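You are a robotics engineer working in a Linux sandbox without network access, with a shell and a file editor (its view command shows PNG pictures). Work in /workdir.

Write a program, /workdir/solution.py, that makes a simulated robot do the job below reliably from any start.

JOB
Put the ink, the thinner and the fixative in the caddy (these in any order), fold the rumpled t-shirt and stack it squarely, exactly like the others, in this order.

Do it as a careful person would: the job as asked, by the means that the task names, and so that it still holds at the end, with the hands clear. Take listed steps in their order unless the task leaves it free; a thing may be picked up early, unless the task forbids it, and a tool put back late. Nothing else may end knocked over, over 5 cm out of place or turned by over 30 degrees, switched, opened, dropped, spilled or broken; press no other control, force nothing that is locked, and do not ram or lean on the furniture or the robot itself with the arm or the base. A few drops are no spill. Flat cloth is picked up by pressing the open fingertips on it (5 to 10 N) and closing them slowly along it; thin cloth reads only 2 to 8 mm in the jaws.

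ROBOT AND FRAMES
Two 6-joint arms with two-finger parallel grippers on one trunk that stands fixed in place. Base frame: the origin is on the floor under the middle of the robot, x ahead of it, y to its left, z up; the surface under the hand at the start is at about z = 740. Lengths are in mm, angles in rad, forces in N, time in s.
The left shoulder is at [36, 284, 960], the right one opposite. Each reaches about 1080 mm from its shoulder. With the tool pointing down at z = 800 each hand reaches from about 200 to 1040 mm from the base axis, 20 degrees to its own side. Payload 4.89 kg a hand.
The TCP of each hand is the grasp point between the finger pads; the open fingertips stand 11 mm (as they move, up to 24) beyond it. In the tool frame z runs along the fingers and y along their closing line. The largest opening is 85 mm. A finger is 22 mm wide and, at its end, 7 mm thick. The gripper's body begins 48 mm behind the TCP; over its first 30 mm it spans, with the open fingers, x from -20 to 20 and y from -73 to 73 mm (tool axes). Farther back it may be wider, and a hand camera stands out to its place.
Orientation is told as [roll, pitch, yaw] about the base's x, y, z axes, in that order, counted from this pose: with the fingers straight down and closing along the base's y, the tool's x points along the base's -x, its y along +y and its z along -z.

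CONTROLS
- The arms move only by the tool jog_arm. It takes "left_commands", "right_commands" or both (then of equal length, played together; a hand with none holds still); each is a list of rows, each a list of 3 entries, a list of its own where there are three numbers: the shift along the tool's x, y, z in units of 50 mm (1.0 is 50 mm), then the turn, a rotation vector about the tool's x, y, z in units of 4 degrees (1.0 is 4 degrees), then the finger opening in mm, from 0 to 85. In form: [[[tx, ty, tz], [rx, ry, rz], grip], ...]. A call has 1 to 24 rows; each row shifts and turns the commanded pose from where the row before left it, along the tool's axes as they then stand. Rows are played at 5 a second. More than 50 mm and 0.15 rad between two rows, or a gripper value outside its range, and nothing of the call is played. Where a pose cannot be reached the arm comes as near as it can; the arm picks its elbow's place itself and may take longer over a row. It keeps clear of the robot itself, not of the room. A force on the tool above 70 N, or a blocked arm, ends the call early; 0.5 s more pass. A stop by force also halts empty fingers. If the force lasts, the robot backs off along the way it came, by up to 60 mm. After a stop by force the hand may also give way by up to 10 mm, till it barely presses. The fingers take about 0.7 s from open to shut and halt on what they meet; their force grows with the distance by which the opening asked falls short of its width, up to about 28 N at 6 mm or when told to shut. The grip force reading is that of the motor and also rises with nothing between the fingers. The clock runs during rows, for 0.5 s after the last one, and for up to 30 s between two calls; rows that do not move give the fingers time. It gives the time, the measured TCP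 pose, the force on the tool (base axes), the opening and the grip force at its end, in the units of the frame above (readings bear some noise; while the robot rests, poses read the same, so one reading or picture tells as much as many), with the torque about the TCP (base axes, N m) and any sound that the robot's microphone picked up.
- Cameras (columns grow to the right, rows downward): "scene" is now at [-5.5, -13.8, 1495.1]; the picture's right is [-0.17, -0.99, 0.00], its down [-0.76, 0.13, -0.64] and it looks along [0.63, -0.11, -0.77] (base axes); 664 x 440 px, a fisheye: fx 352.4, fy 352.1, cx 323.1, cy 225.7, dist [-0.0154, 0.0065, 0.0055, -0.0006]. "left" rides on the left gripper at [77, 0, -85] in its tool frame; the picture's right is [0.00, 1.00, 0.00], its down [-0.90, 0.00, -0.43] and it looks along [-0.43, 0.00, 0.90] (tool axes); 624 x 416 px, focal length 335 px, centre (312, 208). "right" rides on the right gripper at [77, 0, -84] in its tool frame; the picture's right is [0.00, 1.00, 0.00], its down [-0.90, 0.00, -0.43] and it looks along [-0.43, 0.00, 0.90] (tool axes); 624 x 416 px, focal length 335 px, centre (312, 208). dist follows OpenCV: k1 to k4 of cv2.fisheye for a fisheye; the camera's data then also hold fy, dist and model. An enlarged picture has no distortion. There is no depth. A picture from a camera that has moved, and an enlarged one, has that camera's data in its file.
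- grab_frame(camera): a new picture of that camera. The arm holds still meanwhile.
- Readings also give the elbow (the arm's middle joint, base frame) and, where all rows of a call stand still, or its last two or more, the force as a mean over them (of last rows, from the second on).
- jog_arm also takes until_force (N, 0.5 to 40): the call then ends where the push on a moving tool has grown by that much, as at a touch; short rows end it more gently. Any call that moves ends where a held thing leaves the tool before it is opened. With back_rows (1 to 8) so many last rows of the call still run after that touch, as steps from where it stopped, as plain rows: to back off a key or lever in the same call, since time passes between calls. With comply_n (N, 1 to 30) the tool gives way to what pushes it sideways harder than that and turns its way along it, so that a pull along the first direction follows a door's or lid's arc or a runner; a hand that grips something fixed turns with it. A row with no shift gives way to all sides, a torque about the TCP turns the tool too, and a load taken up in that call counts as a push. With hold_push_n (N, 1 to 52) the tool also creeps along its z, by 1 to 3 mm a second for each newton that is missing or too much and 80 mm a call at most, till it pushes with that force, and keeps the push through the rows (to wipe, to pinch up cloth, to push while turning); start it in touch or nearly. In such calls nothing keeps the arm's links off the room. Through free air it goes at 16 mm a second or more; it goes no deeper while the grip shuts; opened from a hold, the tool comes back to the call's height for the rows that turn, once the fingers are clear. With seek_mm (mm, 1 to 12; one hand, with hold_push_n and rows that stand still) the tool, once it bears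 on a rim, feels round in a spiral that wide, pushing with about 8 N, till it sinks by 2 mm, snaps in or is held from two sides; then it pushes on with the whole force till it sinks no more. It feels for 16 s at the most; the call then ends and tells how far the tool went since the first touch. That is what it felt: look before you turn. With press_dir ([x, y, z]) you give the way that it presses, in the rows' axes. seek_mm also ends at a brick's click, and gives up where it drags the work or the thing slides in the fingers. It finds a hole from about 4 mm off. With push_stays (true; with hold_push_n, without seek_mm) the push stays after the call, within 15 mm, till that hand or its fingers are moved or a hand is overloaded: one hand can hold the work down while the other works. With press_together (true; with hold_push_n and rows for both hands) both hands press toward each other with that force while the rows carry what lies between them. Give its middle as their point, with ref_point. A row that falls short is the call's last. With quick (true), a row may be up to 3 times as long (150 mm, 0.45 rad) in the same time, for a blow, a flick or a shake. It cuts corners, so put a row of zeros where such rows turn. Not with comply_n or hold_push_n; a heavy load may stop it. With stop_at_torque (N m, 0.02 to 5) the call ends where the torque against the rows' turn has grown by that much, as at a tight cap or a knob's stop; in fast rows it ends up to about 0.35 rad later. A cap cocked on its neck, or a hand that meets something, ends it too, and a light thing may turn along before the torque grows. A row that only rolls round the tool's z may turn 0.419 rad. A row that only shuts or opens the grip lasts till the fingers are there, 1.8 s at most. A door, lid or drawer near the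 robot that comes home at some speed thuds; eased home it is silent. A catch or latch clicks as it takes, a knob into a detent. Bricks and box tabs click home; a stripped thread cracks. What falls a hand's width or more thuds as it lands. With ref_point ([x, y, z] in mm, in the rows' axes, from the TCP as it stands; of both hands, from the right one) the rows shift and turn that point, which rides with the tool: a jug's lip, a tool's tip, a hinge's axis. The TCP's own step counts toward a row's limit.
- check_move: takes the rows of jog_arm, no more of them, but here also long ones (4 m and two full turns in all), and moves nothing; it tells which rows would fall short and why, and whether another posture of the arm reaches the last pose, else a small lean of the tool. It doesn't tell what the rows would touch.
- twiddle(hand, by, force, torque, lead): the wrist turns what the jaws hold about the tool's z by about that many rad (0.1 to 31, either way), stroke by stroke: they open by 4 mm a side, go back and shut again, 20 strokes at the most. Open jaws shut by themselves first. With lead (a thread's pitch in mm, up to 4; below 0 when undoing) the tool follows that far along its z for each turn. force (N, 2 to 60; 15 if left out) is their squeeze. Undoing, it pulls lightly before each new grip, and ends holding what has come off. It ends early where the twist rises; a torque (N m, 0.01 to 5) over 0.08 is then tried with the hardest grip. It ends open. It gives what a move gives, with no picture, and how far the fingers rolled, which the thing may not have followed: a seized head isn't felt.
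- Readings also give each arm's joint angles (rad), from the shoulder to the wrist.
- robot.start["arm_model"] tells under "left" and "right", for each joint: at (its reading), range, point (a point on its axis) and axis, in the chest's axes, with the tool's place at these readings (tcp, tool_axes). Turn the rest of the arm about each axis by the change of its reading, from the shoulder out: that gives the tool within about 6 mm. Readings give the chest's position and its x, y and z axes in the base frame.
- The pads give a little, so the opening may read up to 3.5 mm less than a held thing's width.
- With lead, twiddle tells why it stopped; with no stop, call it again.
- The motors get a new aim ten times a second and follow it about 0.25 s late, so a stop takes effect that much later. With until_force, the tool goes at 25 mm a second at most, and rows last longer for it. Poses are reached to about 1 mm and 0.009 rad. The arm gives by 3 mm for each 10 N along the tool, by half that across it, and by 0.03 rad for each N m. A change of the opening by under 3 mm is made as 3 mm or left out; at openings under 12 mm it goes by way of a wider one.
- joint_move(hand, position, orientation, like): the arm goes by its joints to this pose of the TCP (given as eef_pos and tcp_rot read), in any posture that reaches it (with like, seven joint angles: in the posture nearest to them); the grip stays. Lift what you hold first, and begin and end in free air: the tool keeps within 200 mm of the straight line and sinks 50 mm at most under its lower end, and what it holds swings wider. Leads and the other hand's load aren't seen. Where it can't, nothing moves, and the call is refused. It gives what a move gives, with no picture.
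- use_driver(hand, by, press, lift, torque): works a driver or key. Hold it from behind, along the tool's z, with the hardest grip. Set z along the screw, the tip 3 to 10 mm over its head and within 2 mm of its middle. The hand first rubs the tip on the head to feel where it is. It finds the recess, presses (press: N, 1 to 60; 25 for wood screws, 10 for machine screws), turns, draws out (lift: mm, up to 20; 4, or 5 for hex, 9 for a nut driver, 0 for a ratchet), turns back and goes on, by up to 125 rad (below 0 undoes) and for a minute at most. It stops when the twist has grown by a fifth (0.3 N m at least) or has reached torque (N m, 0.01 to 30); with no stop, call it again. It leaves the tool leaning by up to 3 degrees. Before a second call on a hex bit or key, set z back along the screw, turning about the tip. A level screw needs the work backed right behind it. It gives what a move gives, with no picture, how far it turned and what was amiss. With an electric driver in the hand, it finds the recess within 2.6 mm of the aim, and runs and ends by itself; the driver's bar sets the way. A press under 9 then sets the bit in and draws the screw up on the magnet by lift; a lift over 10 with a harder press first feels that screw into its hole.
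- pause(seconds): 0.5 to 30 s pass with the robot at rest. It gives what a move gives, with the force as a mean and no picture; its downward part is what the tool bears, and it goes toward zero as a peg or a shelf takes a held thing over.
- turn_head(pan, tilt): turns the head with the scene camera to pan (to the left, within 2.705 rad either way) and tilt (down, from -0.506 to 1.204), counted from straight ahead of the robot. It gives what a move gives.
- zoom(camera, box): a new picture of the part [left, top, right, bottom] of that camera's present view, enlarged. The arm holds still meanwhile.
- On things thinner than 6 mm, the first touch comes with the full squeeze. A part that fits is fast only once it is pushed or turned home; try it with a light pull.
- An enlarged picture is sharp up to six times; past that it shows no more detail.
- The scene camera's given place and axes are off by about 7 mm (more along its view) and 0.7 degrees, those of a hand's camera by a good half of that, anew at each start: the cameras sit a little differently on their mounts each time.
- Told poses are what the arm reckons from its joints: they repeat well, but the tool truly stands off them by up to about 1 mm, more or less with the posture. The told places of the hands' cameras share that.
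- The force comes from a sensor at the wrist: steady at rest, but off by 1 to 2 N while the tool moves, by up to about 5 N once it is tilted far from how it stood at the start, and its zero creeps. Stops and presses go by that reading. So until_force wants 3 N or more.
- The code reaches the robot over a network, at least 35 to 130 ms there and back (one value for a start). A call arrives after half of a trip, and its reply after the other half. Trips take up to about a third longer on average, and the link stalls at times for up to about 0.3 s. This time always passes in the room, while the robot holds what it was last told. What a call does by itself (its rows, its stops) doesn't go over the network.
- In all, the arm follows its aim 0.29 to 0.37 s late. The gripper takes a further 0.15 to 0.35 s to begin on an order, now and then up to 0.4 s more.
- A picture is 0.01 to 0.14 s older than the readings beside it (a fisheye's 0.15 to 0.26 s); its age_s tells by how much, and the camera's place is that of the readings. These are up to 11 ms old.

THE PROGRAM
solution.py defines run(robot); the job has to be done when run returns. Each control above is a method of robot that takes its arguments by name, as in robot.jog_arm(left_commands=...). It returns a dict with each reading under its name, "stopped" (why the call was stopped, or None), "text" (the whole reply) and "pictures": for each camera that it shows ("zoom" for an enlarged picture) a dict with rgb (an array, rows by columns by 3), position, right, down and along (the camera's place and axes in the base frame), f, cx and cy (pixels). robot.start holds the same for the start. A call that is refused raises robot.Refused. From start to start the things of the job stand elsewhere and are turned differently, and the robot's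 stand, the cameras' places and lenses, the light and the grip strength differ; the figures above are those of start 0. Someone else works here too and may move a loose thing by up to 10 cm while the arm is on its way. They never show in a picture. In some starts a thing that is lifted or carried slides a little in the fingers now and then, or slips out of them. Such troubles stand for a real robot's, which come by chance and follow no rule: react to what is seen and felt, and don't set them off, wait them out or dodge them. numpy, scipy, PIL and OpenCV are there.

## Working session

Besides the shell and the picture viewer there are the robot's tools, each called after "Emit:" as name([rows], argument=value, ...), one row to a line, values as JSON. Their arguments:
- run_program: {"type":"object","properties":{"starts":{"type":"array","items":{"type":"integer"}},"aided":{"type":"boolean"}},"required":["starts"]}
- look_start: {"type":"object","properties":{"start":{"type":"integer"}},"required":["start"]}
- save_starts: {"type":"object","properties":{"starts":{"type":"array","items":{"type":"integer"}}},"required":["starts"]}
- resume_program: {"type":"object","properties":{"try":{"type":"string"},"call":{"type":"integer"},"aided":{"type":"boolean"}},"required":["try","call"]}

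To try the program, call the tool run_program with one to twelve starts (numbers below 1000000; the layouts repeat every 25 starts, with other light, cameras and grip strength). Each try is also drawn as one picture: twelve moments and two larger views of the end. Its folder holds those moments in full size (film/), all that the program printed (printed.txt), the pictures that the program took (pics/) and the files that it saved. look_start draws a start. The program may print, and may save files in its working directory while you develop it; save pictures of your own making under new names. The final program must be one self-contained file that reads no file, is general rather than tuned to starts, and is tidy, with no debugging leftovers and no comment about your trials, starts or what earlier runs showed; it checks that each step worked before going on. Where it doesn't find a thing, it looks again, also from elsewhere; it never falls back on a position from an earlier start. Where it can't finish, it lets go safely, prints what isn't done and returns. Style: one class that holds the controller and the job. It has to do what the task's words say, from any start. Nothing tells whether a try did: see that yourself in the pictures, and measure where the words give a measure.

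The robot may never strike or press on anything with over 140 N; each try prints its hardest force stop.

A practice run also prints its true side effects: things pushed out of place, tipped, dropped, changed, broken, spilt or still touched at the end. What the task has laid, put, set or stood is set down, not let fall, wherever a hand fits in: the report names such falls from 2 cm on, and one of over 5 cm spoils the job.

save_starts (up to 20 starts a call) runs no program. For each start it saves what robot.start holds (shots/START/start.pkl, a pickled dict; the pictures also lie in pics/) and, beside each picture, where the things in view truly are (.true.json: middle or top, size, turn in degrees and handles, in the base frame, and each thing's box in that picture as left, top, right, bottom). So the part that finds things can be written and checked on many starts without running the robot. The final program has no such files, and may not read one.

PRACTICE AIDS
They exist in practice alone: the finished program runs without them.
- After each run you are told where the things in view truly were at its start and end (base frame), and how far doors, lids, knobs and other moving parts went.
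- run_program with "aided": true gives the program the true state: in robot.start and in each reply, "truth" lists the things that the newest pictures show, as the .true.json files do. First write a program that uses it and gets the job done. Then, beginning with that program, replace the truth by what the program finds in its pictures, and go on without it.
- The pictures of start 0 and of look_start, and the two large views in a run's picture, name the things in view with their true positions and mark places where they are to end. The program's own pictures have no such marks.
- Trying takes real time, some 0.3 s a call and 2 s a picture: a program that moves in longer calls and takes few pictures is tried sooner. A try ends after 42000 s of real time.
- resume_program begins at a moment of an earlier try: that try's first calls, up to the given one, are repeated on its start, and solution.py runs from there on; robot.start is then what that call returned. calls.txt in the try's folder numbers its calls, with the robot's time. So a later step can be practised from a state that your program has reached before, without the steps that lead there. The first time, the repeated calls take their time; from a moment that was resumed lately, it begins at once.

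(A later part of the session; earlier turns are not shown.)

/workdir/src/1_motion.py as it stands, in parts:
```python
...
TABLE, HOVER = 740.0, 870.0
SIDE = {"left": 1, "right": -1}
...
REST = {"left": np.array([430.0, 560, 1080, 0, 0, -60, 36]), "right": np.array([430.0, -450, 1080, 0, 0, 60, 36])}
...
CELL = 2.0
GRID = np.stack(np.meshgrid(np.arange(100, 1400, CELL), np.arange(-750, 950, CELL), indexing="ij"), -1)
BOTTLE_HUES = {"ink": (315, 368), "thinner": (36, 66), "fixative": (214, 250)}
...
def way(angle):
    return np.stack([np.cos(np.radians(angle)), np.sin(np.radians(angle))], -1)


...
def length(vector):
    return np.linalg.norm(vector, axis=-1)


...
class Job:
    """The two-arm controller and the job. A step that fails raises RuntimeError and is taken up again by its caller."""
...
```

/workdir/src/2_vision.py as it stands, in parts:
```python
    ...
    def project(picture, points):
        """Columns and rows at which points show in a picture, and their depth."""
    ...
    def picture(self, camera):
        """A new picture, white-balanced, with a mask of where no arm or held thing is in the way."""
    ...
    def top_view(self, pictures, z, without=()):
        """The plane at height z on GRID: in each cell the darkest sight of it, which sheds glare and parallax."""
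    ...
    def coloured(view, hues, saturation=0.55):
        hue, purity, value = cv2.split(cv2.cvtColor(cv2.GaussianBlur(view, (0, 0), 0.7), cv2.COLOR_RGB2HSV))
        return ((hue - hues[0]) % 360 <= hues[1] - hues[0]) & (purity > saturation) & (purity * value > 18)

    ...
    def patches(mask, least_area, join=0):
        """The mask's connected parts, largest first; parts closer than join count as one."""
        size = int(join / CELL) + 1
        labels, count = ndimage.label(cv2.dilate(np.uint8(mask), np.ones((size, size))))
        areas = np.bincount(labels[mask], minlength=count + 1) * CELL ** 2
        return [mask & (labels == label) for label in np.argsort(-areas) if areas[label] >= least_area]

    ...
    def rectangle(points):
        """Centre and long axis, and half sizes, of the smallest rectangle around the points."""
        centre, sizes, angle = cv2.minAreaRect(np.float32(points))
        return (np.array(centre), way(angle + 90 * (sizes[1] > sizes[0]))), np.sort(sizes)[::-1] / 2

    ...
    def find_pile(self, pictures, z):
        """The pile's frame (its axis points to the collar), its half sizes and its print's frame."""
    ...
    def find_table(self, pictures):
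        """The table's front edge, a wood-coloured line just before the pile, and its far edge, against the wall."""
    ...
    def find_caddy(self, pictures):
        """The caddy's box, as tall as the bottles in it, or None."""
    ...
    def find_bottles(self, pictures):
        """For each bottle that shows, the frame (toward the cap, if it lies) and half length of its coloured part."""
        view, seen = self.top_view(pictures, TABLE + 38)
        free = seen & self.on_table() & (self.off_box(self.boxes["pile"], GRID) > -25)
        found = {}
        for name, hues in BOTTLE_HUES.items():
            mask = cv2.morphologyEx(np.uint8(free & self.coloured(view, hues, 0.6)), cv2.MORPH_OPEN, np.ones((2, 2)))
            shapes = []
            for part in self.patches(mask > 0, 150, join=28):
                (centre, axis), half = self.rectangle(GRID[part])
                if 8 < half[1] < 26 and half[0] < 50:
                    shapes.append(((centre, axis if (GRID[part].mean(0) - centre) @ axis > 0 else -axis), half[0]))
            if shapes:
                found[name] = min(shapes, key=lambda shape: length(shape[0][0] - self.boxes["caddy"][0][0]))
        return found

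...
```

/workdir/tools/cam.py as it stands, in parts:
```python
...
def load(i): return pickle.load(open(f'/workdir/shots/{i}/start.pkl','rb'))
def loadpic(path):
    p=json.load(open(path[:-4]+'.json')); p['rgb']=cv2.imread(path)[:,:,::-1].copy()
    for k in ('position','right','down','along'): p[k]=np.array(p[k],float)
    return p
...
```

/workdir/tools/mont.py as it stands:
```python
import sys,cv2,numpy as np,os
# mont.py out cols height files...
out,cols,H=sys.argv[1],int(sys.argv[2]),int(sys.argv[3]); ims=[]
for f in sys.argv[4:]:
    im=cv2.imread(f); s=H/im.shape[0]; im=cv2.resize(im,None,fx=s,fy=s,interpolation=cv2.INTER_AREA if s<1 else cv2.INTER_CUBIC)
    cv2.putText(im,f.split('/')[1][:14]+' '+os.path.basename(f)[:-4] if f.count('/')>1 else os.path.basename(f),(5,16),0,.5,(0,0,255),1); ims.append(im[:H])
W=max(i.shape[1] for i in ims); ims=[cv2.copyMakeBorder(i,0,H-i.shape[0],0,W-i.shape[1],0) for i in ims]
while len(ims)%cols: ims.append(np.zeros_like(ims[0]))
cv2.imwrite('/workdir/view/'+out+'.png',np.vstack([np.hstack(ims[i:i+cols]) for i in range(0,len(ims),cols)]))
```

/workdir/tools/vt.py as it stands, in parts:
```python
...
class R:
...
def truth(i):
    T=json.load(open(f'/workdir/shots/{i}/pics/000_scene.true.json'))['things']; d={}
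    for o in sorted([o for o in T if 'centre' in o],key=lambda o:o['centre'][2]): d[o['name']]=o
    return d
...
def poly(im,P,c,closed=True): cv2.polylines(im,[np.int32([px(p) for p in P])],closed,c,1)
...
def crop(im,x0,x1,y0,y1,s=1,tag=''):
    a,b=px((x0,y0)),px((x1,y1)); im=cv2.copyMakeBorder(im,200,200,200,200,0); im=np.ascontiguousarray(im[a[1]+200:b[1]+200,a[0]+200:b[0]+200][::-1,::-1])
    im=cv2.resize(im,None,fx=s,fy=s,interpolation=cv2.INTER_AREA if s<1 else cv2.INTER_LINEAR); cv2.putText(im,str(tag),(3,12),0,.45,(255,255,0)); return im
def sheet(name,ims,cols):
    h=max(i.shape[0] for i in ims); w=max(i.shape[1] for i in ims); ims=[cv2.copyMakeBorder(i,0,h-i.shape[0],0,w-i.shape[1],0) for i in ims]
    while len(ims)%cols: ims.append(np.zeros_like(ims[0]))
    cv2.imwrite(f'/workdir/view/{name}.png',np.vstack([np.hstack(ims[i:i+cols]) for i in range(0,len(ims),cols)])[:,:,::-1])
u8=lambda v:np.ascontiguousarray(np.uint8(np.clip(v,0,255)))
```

Emit:
run_program(starts=[25,26,27,28,30,31,32,34,38,41,44,47], aided=true)

```text
start 25: the program ran to its end; ended at 288 s after 169 calls; force stops 0; side effects: shirt is still touched; picture: runs/009_start25/film.png
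truly, at the start (base frame, mm): ink middle [442.0, 17.0, 777.0], turned -4.0 degrees; paint caddy top [640.0, -65.0, 744.0], turned -90.0 degrees; thinner middle [560.0, -52.0, 777.0], turned 120.0 degrees; fixative middle [455.0, 106.0, 777.0], turned 37.0 degrees; painted t-shirt middle [839.0, -41.0, 772.0], its own corners (two of the hem, then the upper outer ends) [[765.0, -13.0, 741.0], [835.0, -34.0, 741.0], [845.0, -151.0, 741.0], [820.0, 52.0, 741.0]], the middle of its top edge [907.0, -95.0, 745.0], 21% lying open; folded white t-shirt middle [384.0, -141.0, 771.0], turned -88.0 degrees; caddy middle [640.0, -65.0, 757.0], turned -90.0 degrees; folded white t-shirt middle [394.0, -137.0, 750.0], turned -91.0 degrees
truly, at the end (base frame, mm): ink middle [442.0, 17.0, 777.0], turned -4.0 degrees; paint caddy top [640.0, -65.0, 744.0], turned -90.0 degrees; thinner middle [560.0, -52.0, 777.0], turned 120.0 degrees; fixative middle [343.0, 103.0, 755.0], turned 44.0 degrees; painted t-shirt middle [579.0, 276.0, 747.0], its own corners (two of the hem, then the upper outer ends) [[814.0, 367.0, 746.0], [748.0, 233.0, 756.0], [456.0, 204.0, 781.0], [495.0, 449.0, 748.0]], the middle of its top edge [378.0, 277.0, 742.0], 71% lying open
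Setback: the thinner is not where it was seen
Setback: the thinner is not where it was seen
Setback: the thinner is not where it was seen
Setback: the thinner is not where it was seen
Setback: the thinner is not where it was seen
Setback: the thinner is not where it was seen
Setback: the thinner is not where it was seen
Setback: the thinner is not where it was seen
Setback: the thinner is not where it was seen
Setback: the thinner is not where it was seen
Setback: the thinner is not where it was seen
Setback: the thinner is not where it was seen
Not done: the bottles are not all in the caddy (a bottle stays outside).
cut
end 288 4377

start 26: the program ran to its end; ended at 334 s after 174 calls; force stops 2, the hardest at 78 N; side effects: shirt is still touched; picture: runs/009_start26/film.png
truly, at the start (base frame, mm): ink middle [388.0, 90.0, 777.0], turned -57.0 degrees; paint caddy top [572.0, -72.0, 744.0], turned -100.0 degrees; thinner middle [455.0, 101.0, 777.0], turned -138.0 degrees; fixative middle [677.0, 97.0, 777.0], turned -46.0 degrees; painted t-shirt middle [788.0, -96.0, 772.0], its own corners (two of the hem, then the upper outer ends) [[709.0, -99.0, 741.0], [782.0, -92.0, 741.0], [836.0, -195.0, 741.0], [735.0, -18.0, 741.0]], the middle of its top edge [871.0, -120.0, 745.0], 21% lying open; caddy middle [572.0, -72.0, 757.0], turned -100.0 degrees; folded white t-shirt middle [350.0, -118.0, 771.0], turned -88.0 degrees; folded white t-shirt middle [360.0, -112.0, 750.0], turned -90.0 degrees
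truly, at the end (base frame, mm): ink middle [388.0, 88.0, 777.0], turned -57.0 degrees; paint caddy top [572.0, -72.0, 744.0], turned -100.0 degrees; thinner middle [455.0, 101.0, 777.0], turned -138.0 degrees; fixative middle [654.0, -45.0, 755.0], turned 46.0 degrees; painted t-shirt middle [466.0, 285.0, 763.0], its own corners (two of the hem, then the upper outer ends) [[645.0, 392.0, 867.0], [568.0, 150.0, 831.0], [371.0, 143.0, 748.0], [462.0, 429.0, 752.0]], the middle of its top edge [280.0, 333.0, 743.0], 65% lying open; caddy middle [572.0, -72.0, 757.0], turned -100.0 degrees; folded white t-shirt middle [360.0, -112.0, 750.0], turned -90.0 degrees; folded white t-shirt middle [350.0, -118.0, 771.0], turned -88.0 degrees
Setback: the fixative is not where it was seen
Setback: the fixative is not where it was seen
Setback: the fixative is not where it was seen
Setback: the fixative is not where it was seen
Setback: the fixative is not where it was seen
Setback: the fixative is not where it was seen
Setback: the fixative is not where it was seen
Setback: the fixative is not where it was seen
Setback: the fixative is not where it was seen
Setback: the thinner is not where it was seen
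Setback: the fixative is not where it was seen
Setback: the thinner is not where it was seen
Not done: the bottles are not all in the caddy (a bottle stays outside).
Setback: the fingers met something on their way down
cut
end 334 4328

start 27: the program ran to its end; ended at 287 s after 174 calls; force stops 2, the hardest at 103 N; side effects: shirt is still touched; picture: runs/009_start27/film.png
truly, at the start (base frame, mm): ink middle [734.0, 31.0, 777.0], turned -128.0 degrees; paint caddy top [726.0, -193.0, 744.0], turned 44.0 degrees; thinner middle [661.0, -76.0, 777.0], turned -64.0 degrees; fixative middle [847.0, -31.0, 777.0], turned -96.0 degrees; painted t-shirt middle [867.0, -319.0, 772.0], its own corners (two of the hem, then the upper outer ends) [[802.0, -273.0, 741.0], [864.0, -311.0, 741.0], [844.0, -427.0, 741.0], [871.0, -224.0, 741.0]], the middle of its top edge [918.0, -388.0, 745.0], 20% lying open; folded white t-shirt middle [515.0, 27.0, 771.0], turned -132.0 degrees; caddy middle [726.0, -193.0, 757.0], turned 44.0 degrees; folded white t-shirt middle [527.0, 23.0, 750.0], turned -135.0 degrees
truly, at the end (base frame, mm): ink middle [734.0, 31.0, 777.0], turned -128.0 degrees; paint caddy top [726.0, -193.0, 744.0], turned 44.0 degrees; thinner middle [661.0, -76.0, 777.0], turned -64.0 degrees; fixative middle [845.0, -23.0, 777.0], turned -95.0 degrees; painted t-shirt middle [933.0, 402.0, 759.0], its own corners (two of the hem, then the upper outer ends) [[904.0, 388.0, 742.0], [835.0, 331.0, 742.0], [888.0, 231.0, 751.0], [936.0, 455.0, 743.0]], the middle of its top edge [877.0, 347.0, 754.0], 24% lying open; folded white t-shirt middle [527.0, 23.0, 750.0], turned -135.0 degrees; folded white t-shirt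 middle [515.0, 27.0, 771.0], turned -132.0 degrees
Setback: the thinner is not where it was seen
Setback: the thinner is not where it was seen
Setback: the thinner is not where it was seen
Setback: the thinner is not where it was seen
Setback: the thinner is not where it was seen
Setback: the thinner is not where it was seen
Setback: the thinner is not where it was seen
Setback: the thinner is not where it was seen
Setback: the thinner is not where it was seen
Setback: the thinner is not where it was seen
Setback: the thinner is not where it was seen
Setback: the thinner is not where it was seen
Not done: the bottles are not all in the caddy (a bottle stays outside).
Setback: an arm was stopped on its way
Setback: an arm was stopped on its way
Setback: the arms would meet
cut
end 287 4334

start 28: the program ran to its end; ended at 255 s after 158 calls; force stops 1, the hardest at 87 N; side effects: shirt is still touched; picture: runs/009_start28/film.png
truly, at the start (base frame, mm): ink middle [571.0, 30.0, 777.0], turned -72.0 degrees; paint caddy top [619.0, -221.0, 744.0], turned -104.0 degrees; thinner middle [668.0, 99.0, 777.0], turned 52.0 degrees; fixative middle [712.0, -48.0, 777.0], turned -167.0 degrees; painted t-shirt middle [895.0, -152.0, 772.0], its own corners (two of the hem, then the upper outer ends) [[822.0, -184.0, 741.0], [887.0, -151.0, 741.0], [976.0, -227.0, 741.0], [816.0, -100.0, 741.0]], the middle of its top edge [981.0, -143.0, 745.0], 20% lying open; caddy middle [619.0, -221.0, 757.0], turned -104.0 degrees; folded white t-shirt middle [389.0, -192.0, 771.0], turned -91.0 degrees; folded white t-shirt middle [399.0, -190.0, 750.0], turned -94.0 degrees
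truly, at the end (base frame, mm): ink middle [644.0, -10.0, 777.0], turned -73.0 degrees; thinner middle [669.0, 99.0, 777.0], turned 52.0 degrees; fixative middle [712.0, -48.0, 777.0], turned -167.0 degrees; painted t-shirt middle [669.0, 212.0, 756.0], its own corners (two of the hem, then the upper outer ends) [[560.0, 286.0, 741.0], [596.0, 183.0, 747.0], [583.0, 11.0, 753.0], [804.0, 357.0, 746.0]], the middle of its top edge [614.0, 250.0, 742.0], 31% lying open
Setback: the fixative is not where it was seen
Setback: the fixative is not where it was seen
Setback: the fixative is not where it was seen
Setback: the fixative is not where it was seen
Setback: the fixative is not where it was seen
Setback: the fixative is not where it was seen
Setback: the fixative is not where it was seen
Setback: the fixative is not where it was seen
Setback: the fixative is not where it was seen
Setback: the fixative is not where it was seen
Setback: the fixative is not where it was seen
Setback: the fixative is not where it was seen
Not done: the bottles are not all in the caddy (a bottle stays outside).
cut
end 255 4439

start 30: the program ran to its end; ended at 437 s after 367 calls; force stops 0; side effects: none; picture: runs/009_start30/film.png
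truly, at the start (base frame, mm): ink middle [717.0, 174.0, 777.0], turned -96.0 degrees; paint caddy top [518.0, 150.0, 744.0], turned -156.0 degrees; thinner middle [662.0, 119.0, 777.0], turned -97.0 degrees; fixative middle [629.0, -90.0, 777.0], turned 145.0 degrees; painted t-shirt middle [833.0, -3.0, 772.0], its own corners (two of the hem, then the upper outer ends) [[756.0, -20.0, 741.0], [826.0, -1.0, 741.0], [898.0, -93.0, 741.0], [767.0, 64.0, 741.0]], the middle of its top edge [920.0, -12.0, 745.0], 20% lying open; caddy middle [518.0, 150.0, 757.0], turned -156.0 degrees; folded white t-shirt middle [409.0, -93.0, 771.0], turned -92.0 degrees; folded white t-shirt middle [419.0, -92.0, 750.0], turned -95.0 degrees
truly, at the end (base frame, mm): paint caddy top [518.0, 150.0, 744.0], turned -156.0 degrees; fixative middle [629.0, -90.0, 777.0], turned 145.0 degrees; painted t-shirt middle [580.0, 146.0, 753.0], its own corners (two of the hem, then the upper outer ends) [[819.0, 80.0, 761.0], [569.0, -82.0, 760.0], [416.0, 109.0, 747.0], [689.0, 370.0, 746.0]], the middle of its top edge [457.0, 294.0, 743.0], 89% lying open
Setback: the thinner is not where it was seen
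Setback: the thinner is not where it was seen
Setback: the thinner is not where it was seen
Setback: the thinner is not where it was seen
Setback: the thinner is not where it was seen
Setback: the thinner is not where it was seen
Setback: the thinner is not where it was seen
Setback: the thinner is not where it was seen
Setback: the thinner is not where it was seen
Setback: the thinner is not where it was seen
Setback: the thinner is not where it was seen
Setback: the thinner is not where it was seen
Not done: the bottles are not all in the caddy (a bottle stays outside).
Setback: no room for the hands
Setback: the pile or the caddy is not in sight
Setback: the pile or the caddy is not in sight
Setback: the pile or the caddy is not in sight
Setback: the pile or the caddy is not in sight
Setback: the pile or the caddy is not in sight
Setback: the pile or the caddy is not in sight
Setback: the pile or the caddy is not in sight
Setback: the t-shirt doesn't come flat
Setback: the pile or the caddy is not in sight
Setback: the pile or the caddy is not in sight
Setback: the pile or the caddy is not in sight
Setback: the pile or the caddy is not in sight
Setback: the pile or the caddy is not in sight
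Setback: the pile or the caddy is not in sight
Setback: the pile or the caddy is not in sight
Setback: the pile or the caddy is not in sight
Setback: the pile or the caddy is not in sight
Setback: the pile or the caddy is not in sight
Setback: the t-shirt doesn't come flat
Setback: the pile or the caddy is not in sight
Setback: the pile or the caddy is not in sight
Setback: the pile or the caddy is not in sight
Setback: the pile or the caddy is not in sight
Setback: the pile or the caddy is not in sight
Setback: the pile or the caddy is not in sight
cut
end 436 4303

start 31: the program ran to its end; ended at 484 s after 270 calls; force stops 4, the hardest at 106 N; side effects: none; picture: runs/009_start31/film.png
truly, at the start (base frame, mm): ink middle [744.0, 202.0, 777.0], turned 30.0 degrees; paint caddy top [610.0, -57.0, 744.0], turned -110.0 degrees; thinner middle [440.0, 124.0, 777.0], turned -155.0 degrees; fixative middle [592.0, 133.0, 777.0], turned -118.0 degrees; painted t-shirt middle [788.0, -60.0, 772.0], its own corners (two of the hem, then the upper outer ends) [[710.0, -76.0, 741.0], [780.0, -58.0, 741.0], [851.0, -151.0, 741.0], [722.0, 8.0, 741.0]], the middle of its top edge [874.0, -71.0, 745.0], 21% lying open; caddy middle [610.0, -57.0, 757.0], turned -110.0 degrees; folded white t-shirt middle [353.0, -70.0, 771.0], turned -88.0 degrees; folded white t-shirt middle [363.0, -65.0, 750.0], turned -91.0 degrees
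truly, at the end (base frame, mm): ink middle [744.0, 202.0, 777.0], turned 30.0 degrees; paint caddy top [610.0, -57.0, 744.0], turned -110.0 degrees; thinner middle [440.0, 124.0, 777.0], turned -155.0 degrees; fixative middle [647.0, 122.0, 777.0], turned -119.0 degrees; painted t-shirt middle [542.0, 278.0, 757.0], its own corners (two of the hem, then the upper outer ends) [[343.0, 363.0, 747.0], [544.0, 364.0, 742.0], [744.0, 152.0, 748.0], [365.0, 338.0, 759.0]], the middle of its top edge [580.0, 299.0, 748.0], 30% lying open
Setback: the fixative is not where it was seen
Setback: the fixative is not where it was seen
Setback: the fixative is not where it was seen
Setback: the fixative is not where it was seen
Setback: the fixative is not where it was seen
Setback: the fixative is not where it was seen
Setback: the fixative is not where it was seen
Setback: the fixative is not where it was seen
Setback: the fixative is not where it was seen
Setback: the fixative is not where it was seen
Setback: the fixative is not where it was seen
Setback: the fixative is not where it was seen
Not done: the bottles are not all in the caddy (a bottle stays outside).
Setback: an arm is blocked
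Setback: no room for the hands
Setback: no room for the hands
Setback: no room for the hands
Setback: no room for the hands
Setback: no room for the hands
Setback: no room for the hands
Setback: no room for the hands
Setback: no room for the hands
Setback: no room for the hands
Setback: the t-shirt doesn't come flat
Setback: no room for the hands
Setback: no room for the hands
Setback: no room for the hands
Setback: no room for the hands
Setback: no room for the hands
cut
end 484 4103

start 32: the program ran to its end; ended at 262 s after 161 calls; force stops 3, the hardest at 172 N; side effects: shirt fixative is still touched; shirt is still touched; picture: runs/009_start32/film.png
truly, at the start (base frame, mm): ink middle [862.0, -173.0, 777.0], turned -167.0 degrees; paint caddy top [802.0, -431.0, 744.0], turned -66.0 degrees; thinner middle [674.0, -201.0, 777.0], turned -98.0 degrees; fixative middle [741.0, -113.0, 777.0], turned 41.0 degrees; painted t-shirt middle [973.0, -375.0, 772.0], its own corners (two of the hem, then the upper outer ends) [[894.0, -372.0, 741.0], [967.0, -370.0, 741.0], [1014.0, -477.0, 741.0], [925.0, -293.0, 741.0]], the middle of its top edge [1054.0, -404.0, 745.0], 20% lying open; folded white t-shirt middle [492.0, -386.0, 771.0], turned -87.0 degrees; folded white t-shirt middle [502.0, -380.0, 750.0], turned -90.0 degrees
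truly, at the end (base frame, mm): ink middle [862.0, -173.0, 777.0], turned -167.0 degrees; paint caddy top [802.0, -431.0, 744.0], turned -66.0 degrees; thinner middle [733.0, -226.0, 777.0], turned -99.0 degrees; fixative middle [888.0, -130.0, 777.0], turned 38.0 degrees; painted t-shirt middle [672.0, 46.0, 745.0], its own corners (two of the hem, then the upper outer ends) [[872.0, 188.0, 744.0], [840.0, -130.0, 761.0], [523.0, -165.0, 746.0], [606.0, 270.0, 751.0]], the middle of its top edge [474.0, 62.0, 742.0], 90% lying open; caddy middle [802.0, -431.0, 757.0], turned -66.0 degrees; folded white t-shirt middle [502.0, -380.0, 750.0], turned -90.0 degrees; folded white t-shirt middle [492.0, -386.0, 771.0], turned -87.0 degrees
Setback: the thinner is not where it was seen
Setback: the thinner is not where it was seen
Setback: the thinner is not where it was seen
Setback: the thinner is not where it was seen
Setback: the thinner is not where it was seen
Setback: the thinner is not where it was seen
Setback: the thinner is not where it was seen
Setback: the thinner is not where it was seen
Setback: the thinner is not where it was seen
Setback: the thinner is not where it was seen
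Setback: the thinner is not where it was seen
Setback: the thinner is not where it was seen
Not done: the bottles are not all in the caddy (a bottle stays outside).
cut
end 262 4321

start 34: the program ran to its end; ended at 291 s after 180 calls; force stops 0; side effects: shirt is still touched; picture: runs/009_start34/film.png
truly, at the start (base frame, mm): ink middle [403.0, -5.0, 777.0], turned -111.0 degrees; paint caddy top [611.0, -167.0, 744.0], turned -85.0 degrees; thinner middle [466.0, 9.0, 777.0], turned 33.0 degrees; fixative middle [689.0, 116.0, 777.0], turned -175.0 degrees; painted t-shirt middle [782.0, -73.0, 772.0], its own corners (two of the hem, then the upper outer ends) [[710.0, -107.0, 741.0], [775.0, -72.0, 741.0], [865.0, -147.0, 741.0], [703.0, -22.0, 741.0]], the middle of its top edge [868.0, -63.0, 745.0], 21% lying open; folded white t-shirt middle [353.0, -160.0, 771.0], turned -89.0 degrees; caddy middle [611.0, -167.0, 757.0], turned -85.0 degrees; folded white t-shirt middle [363.0, -156.0, 750.0], turned -91.0 degrees
truly, at the end (base frame, mm): ink middle [403.0, -5.0, 777.0], turned -111.0 degrees; paint caddy top [611.0, -167.0, 744.0], turned -85.0 degrees; thinner middle [615.0, -219.0, 781.0], turned 95.0 degrees; painted t-shirt middle [609.0, 143.0, 751.0], its own corners (two of the hem, then the upper outer ends) [[819.0, 231.0, 764.0], [810.0, 83.0, 757.0], [496.0, 110.0, 755.0], [508.0, 129.0, 759.0]], the middle of its top edge [411.0, 146.0, 742.0], 50% lying open; caddy middle [611.0, -167.0, 757.0], turned -85.0 degrees; folded white t-shirt middle [363.0, -156.0, 750.0], turned -91.0 degrees; folded white t-shirt middle [353.0, -160.0, 771.0], turned -89.0 degrees
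Setback: the thinner is not where it was seen
Setback: the thinner is not where it was seen
Setback: the thinner is not where it was seen
Setback: the thinner is not where it was seen
Setback: the thinner is not where it was seen
Setback: the thinner is not where it was seen
Setback: the thinner is not where it was seen
Setback: the thinner is not where it was seen
Setback: the thinner is not where it was seen
Setback: the thinner is not where it was seen
Setback: the thinner is not where it was seen
Not done: the bottles are not all in the caddy (a bottle stays outside).
cut
end 291 4369

start 38: the program ran to its end; ended at 300 s after 163 calls; force stops 0; side effects: shirt is still touched; picture: runs/009_start38/film.png
truly, at the start (base frame, mm): ink middle [548.0, 220.0, 777.0], turned 86.0 degrees; paint caddy top [639.0, -10.0, 744.0], turned 77.0 degrees; thinner middle [637.0, 152.0, 777.0], turned -50.0 degrees; fixative middle [663.0, 297.0, 777.0], turned 149.0 degrees; painted t-shirt middle [897.0, 42.0, 772.0], its own corners (two of the hem, then the upper outer ends) [[819.0, 28.0, 741.0], [890.0, 45.0, 741.0], [958.0, -50.0, 741.0], [833.0, 111.0, 741.0]], the middle of its top edge [983.0, 29.0, 745.0], 20% lying open; caddy middle [639.0, -10.0, 757.0], turned 77.0 degrees; folded white t-shirt middle [407.0, 3.0, 771.0], turned -99.0 degrees; folded white t-shirt middle [417.0, 0.0, 750.0], turned -102.0 degrees
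truly, at the end (base frame, mm): paint caddy top [639.0, -10.0, 744.0], turned 77.0 degrees; thinner middle [637.0, 152.0, 777.0], turned -50.0 degrees; fixative middle [817.0, 278.0, 777.0], turned 155.0 degrees; painted t-shirt middle [629.0, 295.0, 747.0], its own corners (two of the hem, then the upper outer ends) [[811.0, 465.0, 755.0], [818.0, 155.0, 762.0], [525.0, 116.0, 763.0], [533.0, 451.0, 741.0]], the middle of its top edge [433.0, 268.0, 742.0], 82% lying open; caddy middle [639.0, -10.0, 757.0], turned 77.0 degrees; folded white t-shirt middle [417.0, 0.0, 750.0], turned -102.0 degrees; folded white t-shirt middle [407.0, 3.0, 771.0], turned -99.0 degrees
Setback: the thinner is not where it was seen
Setback: the thinner is not where it was seen
Setback: the thinner is not where it was seen
Setback: the thinner is not where it was seen
Setback: the thinner is not where it was seen
Setback: the thinner is not where it was seen
Setback: the thinner is not where it was seen
Setback: the thinner is not where it was seen
Setback: the thinner is not where it was seen
Setback: the thinner is not where it was seen
Setback: the thinner is not where it was seen
Setback: the thinner is not where it was seen
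Not done: the bottles are not all in the caddy (a bottle stays outside).
cut
end 300 4302

start 41: the program ran to its end; ended at 282 s after 175 calls; force stops 0; side effects: shirt is still touched; picture: runs/009_start41/film.png
truly, at the start (base frame, mm): ink middle [590.0, -92.0, 777.0], turned -157.0 degrees; paint caddy top [711.0, -240.0, 744.0], turned -76.0 degrees; thinner middle [654.0, 135.0, 777.0], turned -123.0 degrees; fixative middle [666.0, -44.0, 777.0], turned 46.0 degrees; painted t-shirt middle [855.0, -191.0, 772.0], its own corners (two of the hem, then the upper outer ends) [[780.0, -216.0, 741.0], [848.0, -189.0, 741.0], [929.0, -274.0, 741.0], [783.0, -131.0, 741.0]], the middle of its top edge [942.0, -191.0, 745.0], 20% lying open; caddy middle [711.0, -240.0, 757.0], turned -76.0 degrees; folded white t-shirt middle [403.0, -210.0, 771.0], turned -89.0 degrees; folded white t-shirt middle [413.0, -206.0, 750.0], turned -91.0 degrees
truly, at the end (base frame, mm): ink middle [621.0, -109.0, 755.0], turned -119.0 degrees; paint caddy top [711.0, -240.0, 744.0], turned -76.0 degrees; thinner middle [685.0, 118.0, 777.0], turned -123.0 degrees; fixative middle [666.0, -44.0, 777.0], turned 46.0 degrees; painted t-shirt middle [619.0, 180.0, 749.0], its own corners (two of the hem, then the upper outer ends) [[515.0, 188.0, 760.0], [558.0, -88.0, 766.0], [397.0, 188.0, 751.0], [825.0, 379.0, 756.0]], the middle of its top edge [613.0, 340.0, 742.0], 58% lying open; folded white t-shirt middle [413.0, -206.0, 750.0], turned -91.0 degrees; folded white t-shirt middle [403.0, -210.0, 771.0], turned -89.0 degrees; caddy middle [711.0, -240.0, 757.0], turned -76.0 degrees
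Setback: the ink is not where it was seen
Setback: the ink is not where it was seen
Setback: the ink is not where it was seen
Setback: the ink is not where it was seen
Setback: the ink is not where it was seen
Setback: the ink is not where it was seen
Setback: the ink is not where it was seen
Setback: the ink is not where it was seen
Setback: the ink is not where it was seen
Setback: the ink is not where it was seen
Setback: the ink is not where it was seen
Setback: the ink is not where it was seen
Not done: the bottles are not all in the caddy (a bottle stays outside).
Setback: the cloth slipped out
Setback: the cloth slipped out
cut
end 282 4420

start 44: the program ran to its end; ended at 266 s after 175 calls; force stops 0; side effects: shirt is still touched; picture: runs/009_start44/film.png
truly, at the start (base frame, mm): ink middle [641.0, -100.0, 777.0], turned 89.0 degrees; paint caddy top [695.0, -239.0, 744.0], turned -98.0 degrees; thinner middle [669.0, 26.0, 777.0], turned 145.0 degrees; fixative middle [478.0, 21.0, 777.0], turned 135.0 degrees; painted t-shirt middle [870.0, -181.0, 772.0], its own corners (two of the hem, then the upper outer ends) [[792.0, -167.0, 741.0], [864.0, -175.0, 741.0], [895.0, -288.0, 741.0], [834.0, -93.0, 741.0]], the middle of its top edge [946.0, -222.0, 745.0], 21% lying open; caddy middle [695.0, -239.0, 757.0], turned -98.0 degrees; folded white t-shirt middle [392.0, -210.0, 771.0], turned -90.0 degrees; folded white t-shirt middle [402.0, -208.0, 750.0], turned -93.0 degrees
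truly, at the end (base frame, mm): ink middle [641.0, -100.0, 777.0], turned 89.0 degrees; paint caddy top [695.0, -239.0, 744.0], turned -98.0 degrees; thinner middle [701.0, -13.0, 777.0], turned 138.0 degrees; fixative middle [478.0, 21.0, 777.0], turned 135.0 degrees; painted t-shirt middle [587.0, 162.0, 746.0], its own corners (two of the hem, then the upper outer ends) [[797.0, 80.0, 742.0], [678.0, -20.0, 764.0], [528.0, 220.0, 754.0], [671.0, 366.0, 749.0]], the middle of its top edge [440.0, 297.0, 742.0], 72% lying open; caddy middle [695.0, -239.0, 757.0], turned -98.0 degrees
Setback: the ink is not where it was seen
Setback: the ink is not where it was seen
Setback: the ink is not where it was seen
Setback: the ink is not where it was seen
Setback: the ink is not where it was seen
Setback: the ink is not where it was seen
Setback: the ink is not where it was seen
Setback: the ink is not where it was seen
Setback: the ink is not where it was seen
Setback: the ink is not where it was seen
Setback: the ink is not where it was seen
Setback: the ink is not where it was seen
Not done: the bottles are not all in the caddy (a bottle stays outside).
cut
end 266 4347

start 47: the program ran to its end; ended at 288 s after 163 calls; force stops 0; side effects: shirt is still touched; picture: runs/009_start47/film.png
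truly, at the start (base frame, mm): ink middle [670.0, -42.0, 777.0], turned 1.0 degrees; paint caddy top [568.0, -85.0, 744.0], turned -82.0 degrees; thinner middle [395.0, 210.0, 777.0], turned -37.0 degrees; fixative middle [613.0, 183.0, 777.0], turned 42.0 degrees; painted t-shirt middle [773.0, -53.0, 772.0], its own corners (two of the hem, then the upper outer ends) [[695.0, -36.0, 741.0], [767.0, -47.0, 741.0], [794.0, -161.0, 741.0], [740.0, 36.0, 741.0]], the middle of its top edge [847.0, -97.0, 745.0], 21% lying open; caddy middle [568.0, -85.0, 757.0], turned -82.0 degrees; folded white t-shirt middle [353.0, -60.0, 771.0], turned -89.0 degrees; folded white t-shirt middle [363.0, -56.0, 750.0], turned -91.0 degrees
truly, at the end (base frame, mm): ink middle [677.0, -60.0, 777.0], turned -12.0 degrees; paint caddy top [568.0, -85.0, 744.0], turned -82.0 degrees; thinner middle [395.0, 210.0, 777.0], turned -37.0 degrees; fixative middle [680.0, 217.0, 755.0], turned -124.0 degrees; painted t-shirt middle [642.0, 99.0, 1131.0], its own corners (two of the hem, then the upper outer ends) [[596.0, 163.0, 1099.0], [483.0, -31.0, 1226.0], [575.0, 41.0, 920.0], [777.0, 205.0, 1142.0]], the middle of its top edge [666.0, 130.0, 1051.0], 18% lying open
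Setback: the ink is not where it was seen
Setback: the ink is not where it was seen
Setback: the ink is not where it was seen
Setback: the ink is not where it was seen
Setback: the ink is not where it was seen
Setback: the ink is not where it was seen
Setback: the ink is not where it was seen
Setback: the ink is not where it was seen
Setback: the ink is not where it was seen
Setback: the ink is not where it was seen
Setback: the ink is not where it was seen
Setback: the ink is not where it was seen
Not done: the bottles are not all in the caddy (a bottle stays outside).
cut
end 288 4450
```

```bash
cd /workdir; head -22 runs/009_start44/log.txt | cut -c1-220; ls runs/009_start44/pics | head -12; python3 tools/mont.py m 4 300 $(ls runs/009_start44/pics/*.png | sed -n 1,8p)
```

```text
1 t=2.9 r=12 find_things/overview/travel n10  | l [ 430  560 1079    0    0  -60] F[ 0.3 -0.5 -0.2] w85.2 g0 | r [ 430 -450 1081    0    0   60] F[-0.4 -0.3  0.4] w85.2 g0   
3 t=4.4 find_things/overview/picture PIC 1 scene {'own_corners': [[792, -167, 741], [864, -175, 741], [895, -288, 741], [834, -93, 741]], 'neck': [946, -222, 745], 'top_z': 851, 'lies_open': 0.21}
   pile 775.0 (array([ 391., -207.]), np.float64(-0.0), array([210., 182.]), 'print', array([-15. ,  -2.3]), np.float64(0.8))
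   find_bottles {'ink': ((([645., -96.]), ([-1.,  0.])), (11.0)), 'thinner': ((([677.,  33.]), ([-1.,  0.])), (17.0)), 'fixative': ((([479.,  27.]), ([-0., -1.])), (11.0))}
4 t=7.3 r=34 measure_caddy/survey/travel n8  | l [ 430  560 1080    0    0  -60] F[ 0.  -0.1 -0.2] w85.2 g0 | r [ 702 -258 1011    0    0  106] F[-0.5 -0.2  0. ] w60.4 g0   
5 t=7.3 measure_caddy/survey/picture PIC 2 right 
6 t=8.7 r=40 measure_caddy/survey/travel n3  | l [ 430  560 1080    0    0  -60] F[ 0.2 -0.1 -0.1] w85.2 g0 | r [ 677 -171 1012    0    0  106] F[ 0.2 -0.1  1. ] w60.4 g0   
7 t=8.7 measure_caddy/survey/picture PIC 3 right 
   find_bottles {}
   find_bottles {}
   measure_caddy {}
8 t=10.7 r=49 stow/survey/travel n4  | l [ 429  560 1080    0    0  -60] F[ 0.2  0.1 -0.5] w85.2 g0 | r [622 -55 931   0   0 119] F[-0.1  0.1  1.1] w60.0 g0   
9 t=10.7 stow/survey/picture PIC 4 right 
   find_bottles {'thinner': ((([669.7,  15.9]), ([-0.4,  0.9])), (21.169269561767578))}
!!! SETBACK the ink is not where it was seen ['stow_bottles', 'stow']
10 t=13.8 r=63 find_things/overview/travel n11  | l [ 429  559 1080    0    0  -60] F[-0.1  0.1 -0.6] w85.2 g0 | r [ 431 -450 1081    0    0   60] F[-0.4  0.3 -0.1] w60.4 g0   
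12 t=14.9 find_things/overview/picture PIC 5 scene 
   find_bottles {'ink': ((([646., -97.]), ([-1.,  0.])), (14.0)), 'thinner': ((([677.,  32.]), ([-1.,  0.])), (17.0)), 'fixative': ((([478.,  26.]), ([ 1., -0.])), (12.0))}
13 t=18.5 r=83 measure_caddy/survey/travel n8  | l [ 430  560 1080    0    0  -60] F[-0.2 -0.2 -0.4] w85.2 g0 | r [ 701 -259 1012    0    0  106] F[-1.2  0.   0.4] w60.4 g0   
14 t=18.5 measure_caddy/survey/picture PIC 6 right 
15 t=19.9 r=90 measure_caddy/survey/travel n3  | l [ 430  560 1080    0    0  -60] F[-0.1 -0.2 -0.2] w85.2 g0 | r [ 676 -172 1011    0    0  106] F[-0.4 -0.5 -0.3] w60.4 g0   
16 t=19.9 measure_caddy/survey/picture PIC 7 right 
000_left.json
000_left.png
000_right.json
000_right.png
000_scene.json
000_scene.png
003_scene.json
003_scene.png
005_right.json
005_right.png
007_right.json
007_right.png
```

View /workdir/view/m.png

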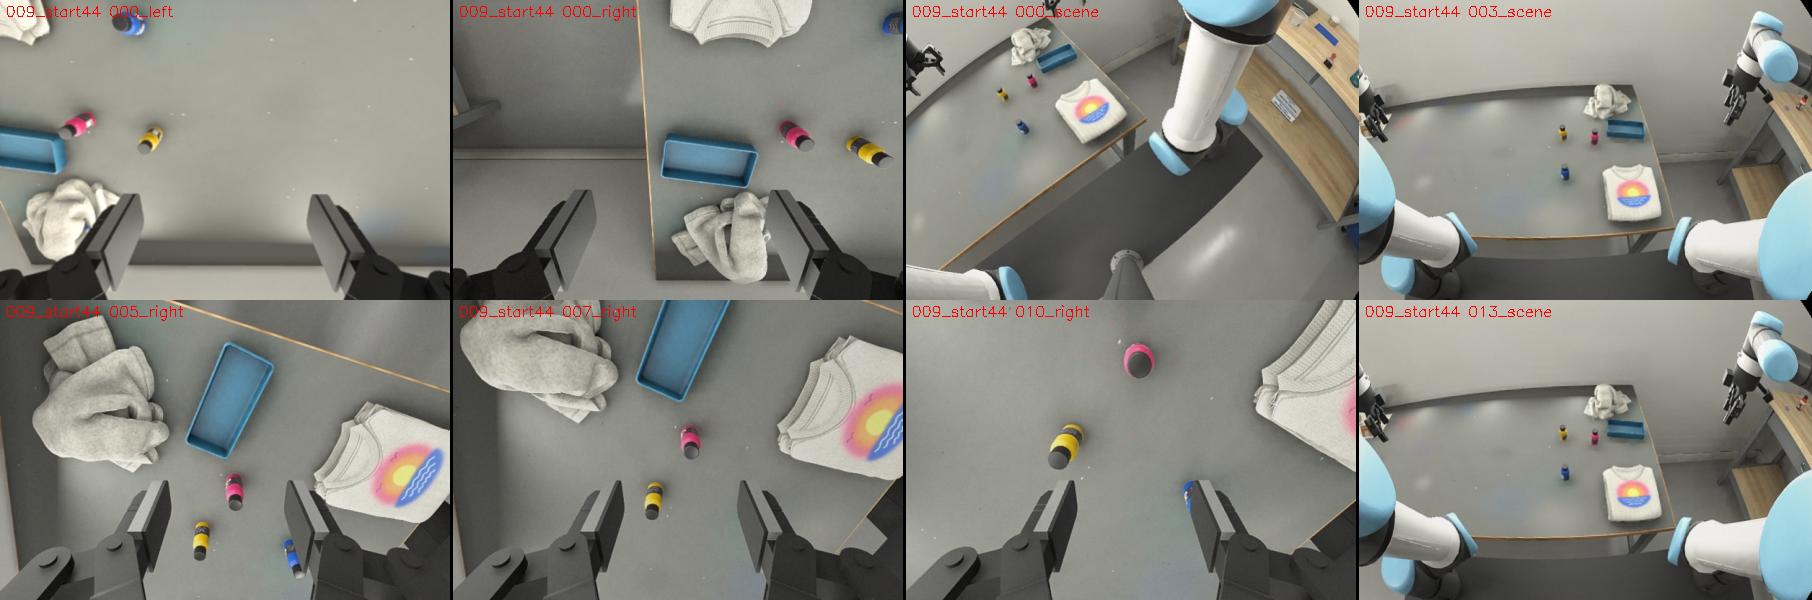

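```bash
cd /workdir; cat tools/cam.py | head -12; cat > /tmp/tb.py <<'EOF'
exec(open('/workdir/tools/vt.py').read())
import re
def runpics(run,pat):
    """(call no, picture) of the pictures whose log line matches"""
    L=[l for l in open(f'/workdir/runs/{run}/log.txt') if ' PIC ' in l]; F=[f for f in sorted(glob.glob(f'/workdir/runs/{run}/pics/*.png')) if '/000_' not in f]
    return [(l.split()[0],f) for l,f in zip(L,F) if re.search(pat,l)]
def getpic(j,f,op=60):
    cam=f.split('_')[-1][:-4]; j.robot.next=loadpic(f); j.opening[cam]=op
    if cam in SIDE:
        o=[h for h in SIDE if h!=cam][0]; j.where=lambda h:REST[h]
    return j.picture(cam)
ims=[]
for st in (25,26,27,28,30,31,32,34,38,41,44,47):
    j=Job(R(load(st-25))); T=truth(st-25); n,f=runpics(f'009_start{st}','stow/survey')[0]; p=getpic(j,f); v,seen=j.top_view([p],778)
    name=min(BOTTLE_HUES,key=lambda n:length(np.array(T[n]['centre'][:2])-p['position'][:2])); c=np.array(T[name]['centre'][:2])
    hsv=cv2.cvtColor(cv2.GaussianBlur(v,(0,0),.7),cv2.COLOR_RGB2HSV); near=length(GRID-c)<18; sel=near&(hsv[...,1]>.35)
    print(st,name,'cam off',(p['position'][:2]-c).round(),'hue',np.percentile(hsv[...,0][sel],[10,50,90]),'sat',np.percentile(hsv[...,1][sel],[10,50,90])*100,'val',np.percentile(hsv[...,2][sel],[10,50,90]),sel.sum()*4,(near&j.coloured(v,BOTTLE_HUES[name],.6)).sum()*4)
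    im=u8(v); poly(im,c+15*way(np.arange(0,360,30)),(0,255,0)); ims.append(crop(u8(v),c[0]-40,c[0]+40,c[1]-40,c[1]+40,4,st))
sheet('m',ims,6)
EOF
python3 /tmp/tb.py
```

```text
import pickle, numpy as np, cv2, json
def load(i): return pickle.load(open(f'/workdir/shots/{i}/start.pkl','rb'))
def loadpic(path):
    p=json.load(open(path[:-4]+'.json')); p['rgb']=cv2.imread(path)[:,:,::-1].copy()
    for k in ('position','right','down','along'): p[k]=np.array(p[k],float)
    return p
def project(p,P):
    P=np.asarray(P,float); d=P-np.asarray(p['position'])
    x=d@np.asarray(p['right']); y=d@np.asarray(p['down']); z=d@np.asarray(p['along'])
    if p.get('model')=='fisheye':
        r=np.hypot(x,y); th=np.arctan2(r,z); k=p['dist']
        td=th*(1+k[0]*th**2+k[1]*th**4+k[2]*th**6+k[3]*th**8); s=td/np.maximum(r,1e-9)
25 thinner cam off [ 16. -22.] hue [41.2 44.  45.5] sat [38.9 57.6 74.3] val [ 78.7 116.5 163.4] 328 144
26 fixative cam off [ 6. 37.] hue [222.3 223.7 225. ] sat [41.5 54.3 67.8] val [108.5 156.4 187.7] 336 100
27 thinner cam off [ 24. -22.] hue [44.4 52.7 54.5] sat [36.3 43.6 56.7] val [167.8 225.5 254. ] 208 16
28 fixative cam off [28. -8.] hue [221.5 222.6 223.9] sat [39.7 52.8 60.3] val [140.5 189.2 224.7] 308 36
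30 thinner cam off [21. 29.] hue [43.1 46.5 52.9] sat [40.4 51.  71.8] val [150.1 206.6 247.1] 352 104
31 fixative cam off [-7. 16.] hue [221.5 222.8 224.7] sat [40.4 52.6 67.4] val [ 90.7 117.8 160.7] 252 72
32 thinner cam off [ 14. -25.] hue [41.7 43.8 45. ] sat [41.7 57.1 74.5] val [124.2 180.6 224.1] 356 148
34 thinner cam off [ 31. -11.] hue [42.8 44.2 45.1] sat [41.7 58.7 72.6] val [115.4 170.5 213. ] 336 160
38 thinner cam off [13. 52.] hue [42.6 46.8 56.4] sat [37.6 54.8 80.1] val [126.9 186.8 231.6] 452 196
41 ink cam off [ 19. -20.] hue [337.  338.2 341.1] sat [39.  50.9 61.6] val [126.1 171.3 222.6] 360 48
44 ink cam off [ 18. -22.] hue [330.3 336.5 341.2] sat [36.2 48.7 61.3] val [121.9 191.2 217.9] 220 24
47 ink cam off [ 32. -26.] hue [337.6 339.1 342.1] sat [39.2 56.8 66.3] val [131.8 181.  220.3] 336 124
```

View /workdir/view/m.png

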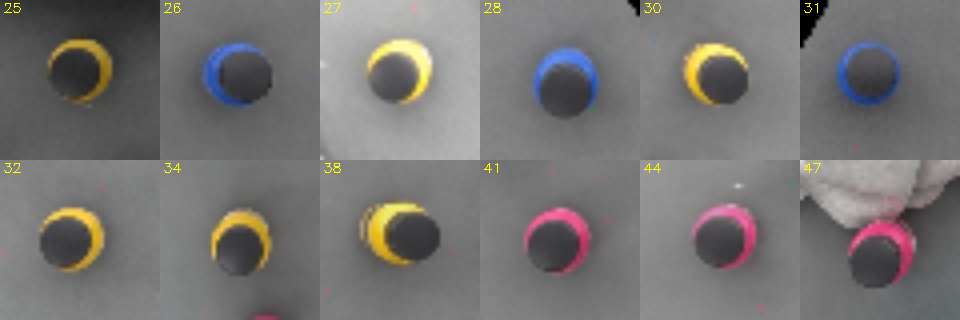

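```bash
cd /workdir; cat >> tools/vt.py <<'EOF'
import re
def runpics(run,pat):
    """(call no, file) of the pictures whose log line matches"""
    L=[l for l in open(f'/workdir/runs/{run}/log.txt') if ' PIC ' in l]; F=[f for f in sorted(glob.glob(f'/workdir/runs/{run}/pics/*.png')) if '/000_' not in f]
    return [(int(l.split()[0]),f) for l,f in zip(L,F) if re.search(pat,l)]
def getpic(j,f,op=60):
    cam=f.split('_')[-1][:-4]; j.robot.next=loadpic(f); j.opening[cam]=op; j.where=lambda h:REST[h]
    return j.picture(cam)
def setup(run):
    st=int(run.split('start')[1]); j=Job(R(load(st%25))); p=[getpic(j,runpics(run,'overview')[0][1])]; pile=j.find_pile(p,TABLE+35)
    j.boxes['pile']=pile[0],pile[1]+8,TABLE+45; j.find_table(p); j.boxes['caddy']=j.find_caddy(p); return j,truth(st%25)
EOF
python3 - <<'EOF'
p='/workdir/src/2_vision.py'; s=open(p).read()
old=s[s.index("            mask = cv2.morphologyEx(np.uint8(free & self.coloured(view, hues, 0.6))"):s.index("            if shapes:")]
new='''            specks, _ = ndimage.label(free & self.coloured(view, hues, 0.36), np.ones((3, 3)))
            sizes = np.bincount(specks.ravel()) * CELL ** 2
            vivid, shapes = self.coloured(view, hues, 0.5), []
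            for part in self.patches((specks > 0) & (sizes[specks] > 40), 100, join=24):
                (centre, axis), half = self.rectangle(GRID[part])
                if 7 < half[1] < 26 and half[0] < 50 and vivid[part].sum() > 3:
                    shapes.append(((centre, axis if (GRID[part].mean(0) - centre) @ axis > 0 else -axis), half[0]))
'''
s=s.replace(old,new); open(p,'w').write(s)
EOF
cat > /tmp/tb.py <<'EOF'
exec(open('/workdir/tools/vt.py').read())
for st in (25,26,27,28,30,31,32,34,38,41,44,47):
    run=f'009_start{st}'; j,T=setup(run); P=runpics(run,'find_things|stow|measure_caddy')[:8]; out=[]
    for n,f in P:
        p=getpic(j,f); r=j.find_bottles([p]); t=''
        for name in BOTTLE_HUES:
            c=np.array(T[name]['centre'][:2]); u,v,_=j.project(p,[[*c,778]]); vis=10<u[0]<614 and 10<v[0]<(240 if 'scene' not in f else 430)
            off=length(c-p['position'][:2])
            if name in r: t+=' %s:%d/%d%s'%(name[0],length(r[name][0][0]-c),r[name][1],'*' if off<60 else '')
            elif vis: t+=' %s:MISS'%name[0]
        out.append(('S' if 'scene' in f else 'H')+t)
    print(st,' | '.join(out))
EOF
python3 /tmp/tb.py
```

```text
25 S i:11/23 t:13/29 f:10/25 | H t:14/20 | H i:15/24 t:10/15 | H i:14/23 t:6/15* | S i:11/23 t:13/29 f:10/25 | H t:12/21 | H i:15/24 t:10/15 | H i:14/23 t:5/15*
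26 S i:6/22 t:6/25 f:8/33 | H f:13/25 | H t:16/18 f:14/21 | H i:13/20 t:9/30 f:4/15* | S i:6/22 t:6/25 f:8/33 | H f:14/25 | H t:16/17 f:14/21 | H i:12/22 t:10/31 f:4/15*
27 S i:1/35 t:3/32 f:1/41 | H t:26/14 f:17/25 | H i:17/22 t:7/15 f:12/22 | H i:9/20 t:3/15* f:9/24 | S i:3/35 t:2/33 f:1/41 | H t:25/15 f:17/25 | H i:18/21 t:12/18 f:12/21 | H i:10/20 t:5/15* f:9/24
28 S i:14/29 t:14/33 f:16/33 | H f:11/24 | H f:8/22 | H i:8/26 t:18/15 f:5/16* | S i:14/28 t:14/34 f:16/34 | H f:13/21 | H f:8/22 | H i:8/26 t:18/15 f:5/16*
30 S i:6/35 t:5/33 f:5/30 | H i:8/17 t:9/18 | H f:15/25 | H t:5/15* | S i:6/35 t:6/32 f:3/31 | H i:8/19 t:9/18 | H t:9/19 f:15/25 | H t:5/15*
31 S i:39/34 t:29/23 f:31/30 | H i:26/24 | H i:14/29 f:9/22 | H t:12/23 f:4/14* | S i:39/34 t:29/23 f:31/30 | H i:26/25 | H i:15/29 f:9/22 | H t:12/22 f:5/15*
32 S i:16/41 t:12/35 f:12/37 | H | H | H i:11/25 t:1/15* f:7/19 | S i:16/41 t:12/35 f:13/36 | H | H | H i:11/25 t:1/15* f:7/19
34 S i:6/22 t:8/26 f:8/35 | H | H t:23/18 f:31/19 | H i:7/16 t:3/15* | S i:6/23 t:7/26 f:8/34 | H | H t:22/18 f:28/21 | H i:7/16 t:4/15*
38 S i:23/30 t:23/34 f:21/34 | H i:12/21 t:5/15 | H | H i:9/17 t:4/16* | S i:23/30 t:24/33 f:21/34 | H i:12/21 t:6/15 | H | H i:9/18 t:4/16*
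41 S i:9/29 t:10/32 f:9/32 | H | H i:6/23 f:6/23 | H i:3/15* f:2/15 | S i:9/29 t:10/32 f:8/33 | H | H i:6/23 f:6/23 | H i:3/15* f:2/15
44 S i:5/32 t:7/33 f:8/24 | H | H i:15/17 | H i:10/14* t:12/23 | S i:6/31 t:8/34 f:9/25 | H | H i:15/17 | H i:10/14* t:13/23
47 S i:5/33 t:6/24 f:8/31 | H i:11/19 | H i:10/16 f:20/25 | H i:5/15* | S i:5/33 t:6/24 f:8/31 | H i:11/19 | H i:10/16 f:20/25 | H i:5/15*
```

```bash
cd /workdir; cat > tools/show.py <<'EOF'
"""show.py RUNPREFIX OUT [scale] starts... : one row per start of its cloth/grip snapshots"""
import sys,glob,cv2,numpy as np
pre,out,sz,pat=sys.argv[1],sys.argv[2],int(sys.argv[3]),sys.argv[4].split(',')
rows=[]
for st in sys.argv[5:]:
    F=sorted(glob.glob(f'/workdir/runs/{pre}_start{st}/v[0-9]*.png')); F=[f for f in F if any(p in f.split('/')[-1] for p in pat)]
    F=[f for f in F if not(f.endswith('cloth.png') and f.replace('cloth.png','grip.png') in F)]
    ims=[]
    for f in F:
        im=cv2.resize(cv2.imread(f),(sz,sz),interpolation=cv2.INTER_AREA); cv2.putText(im,st+':'+f.split('/v')[-1][:3],(3,sz-4),0,.4,(0,255,255)); ims.append(im)
    W=1800//sz
    for i in range(0,len(ims),W): r=ims[i:i+W]; rows.append(np.hstack(r+[np.zeros((sz,sz,3),np.uint8)]*(W-len(r))))
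im=np.vstack(rows); im=im[:,:np.nonzero(im.max((0,2)))[0].max()+1]; cv2.imwrite(f'/workdir/view/{out}.png',im)
EOF
python3 tools/show.py 009 a 250 cloth,grip 25 34 38 44 32 47
```

```text
(no output)
```

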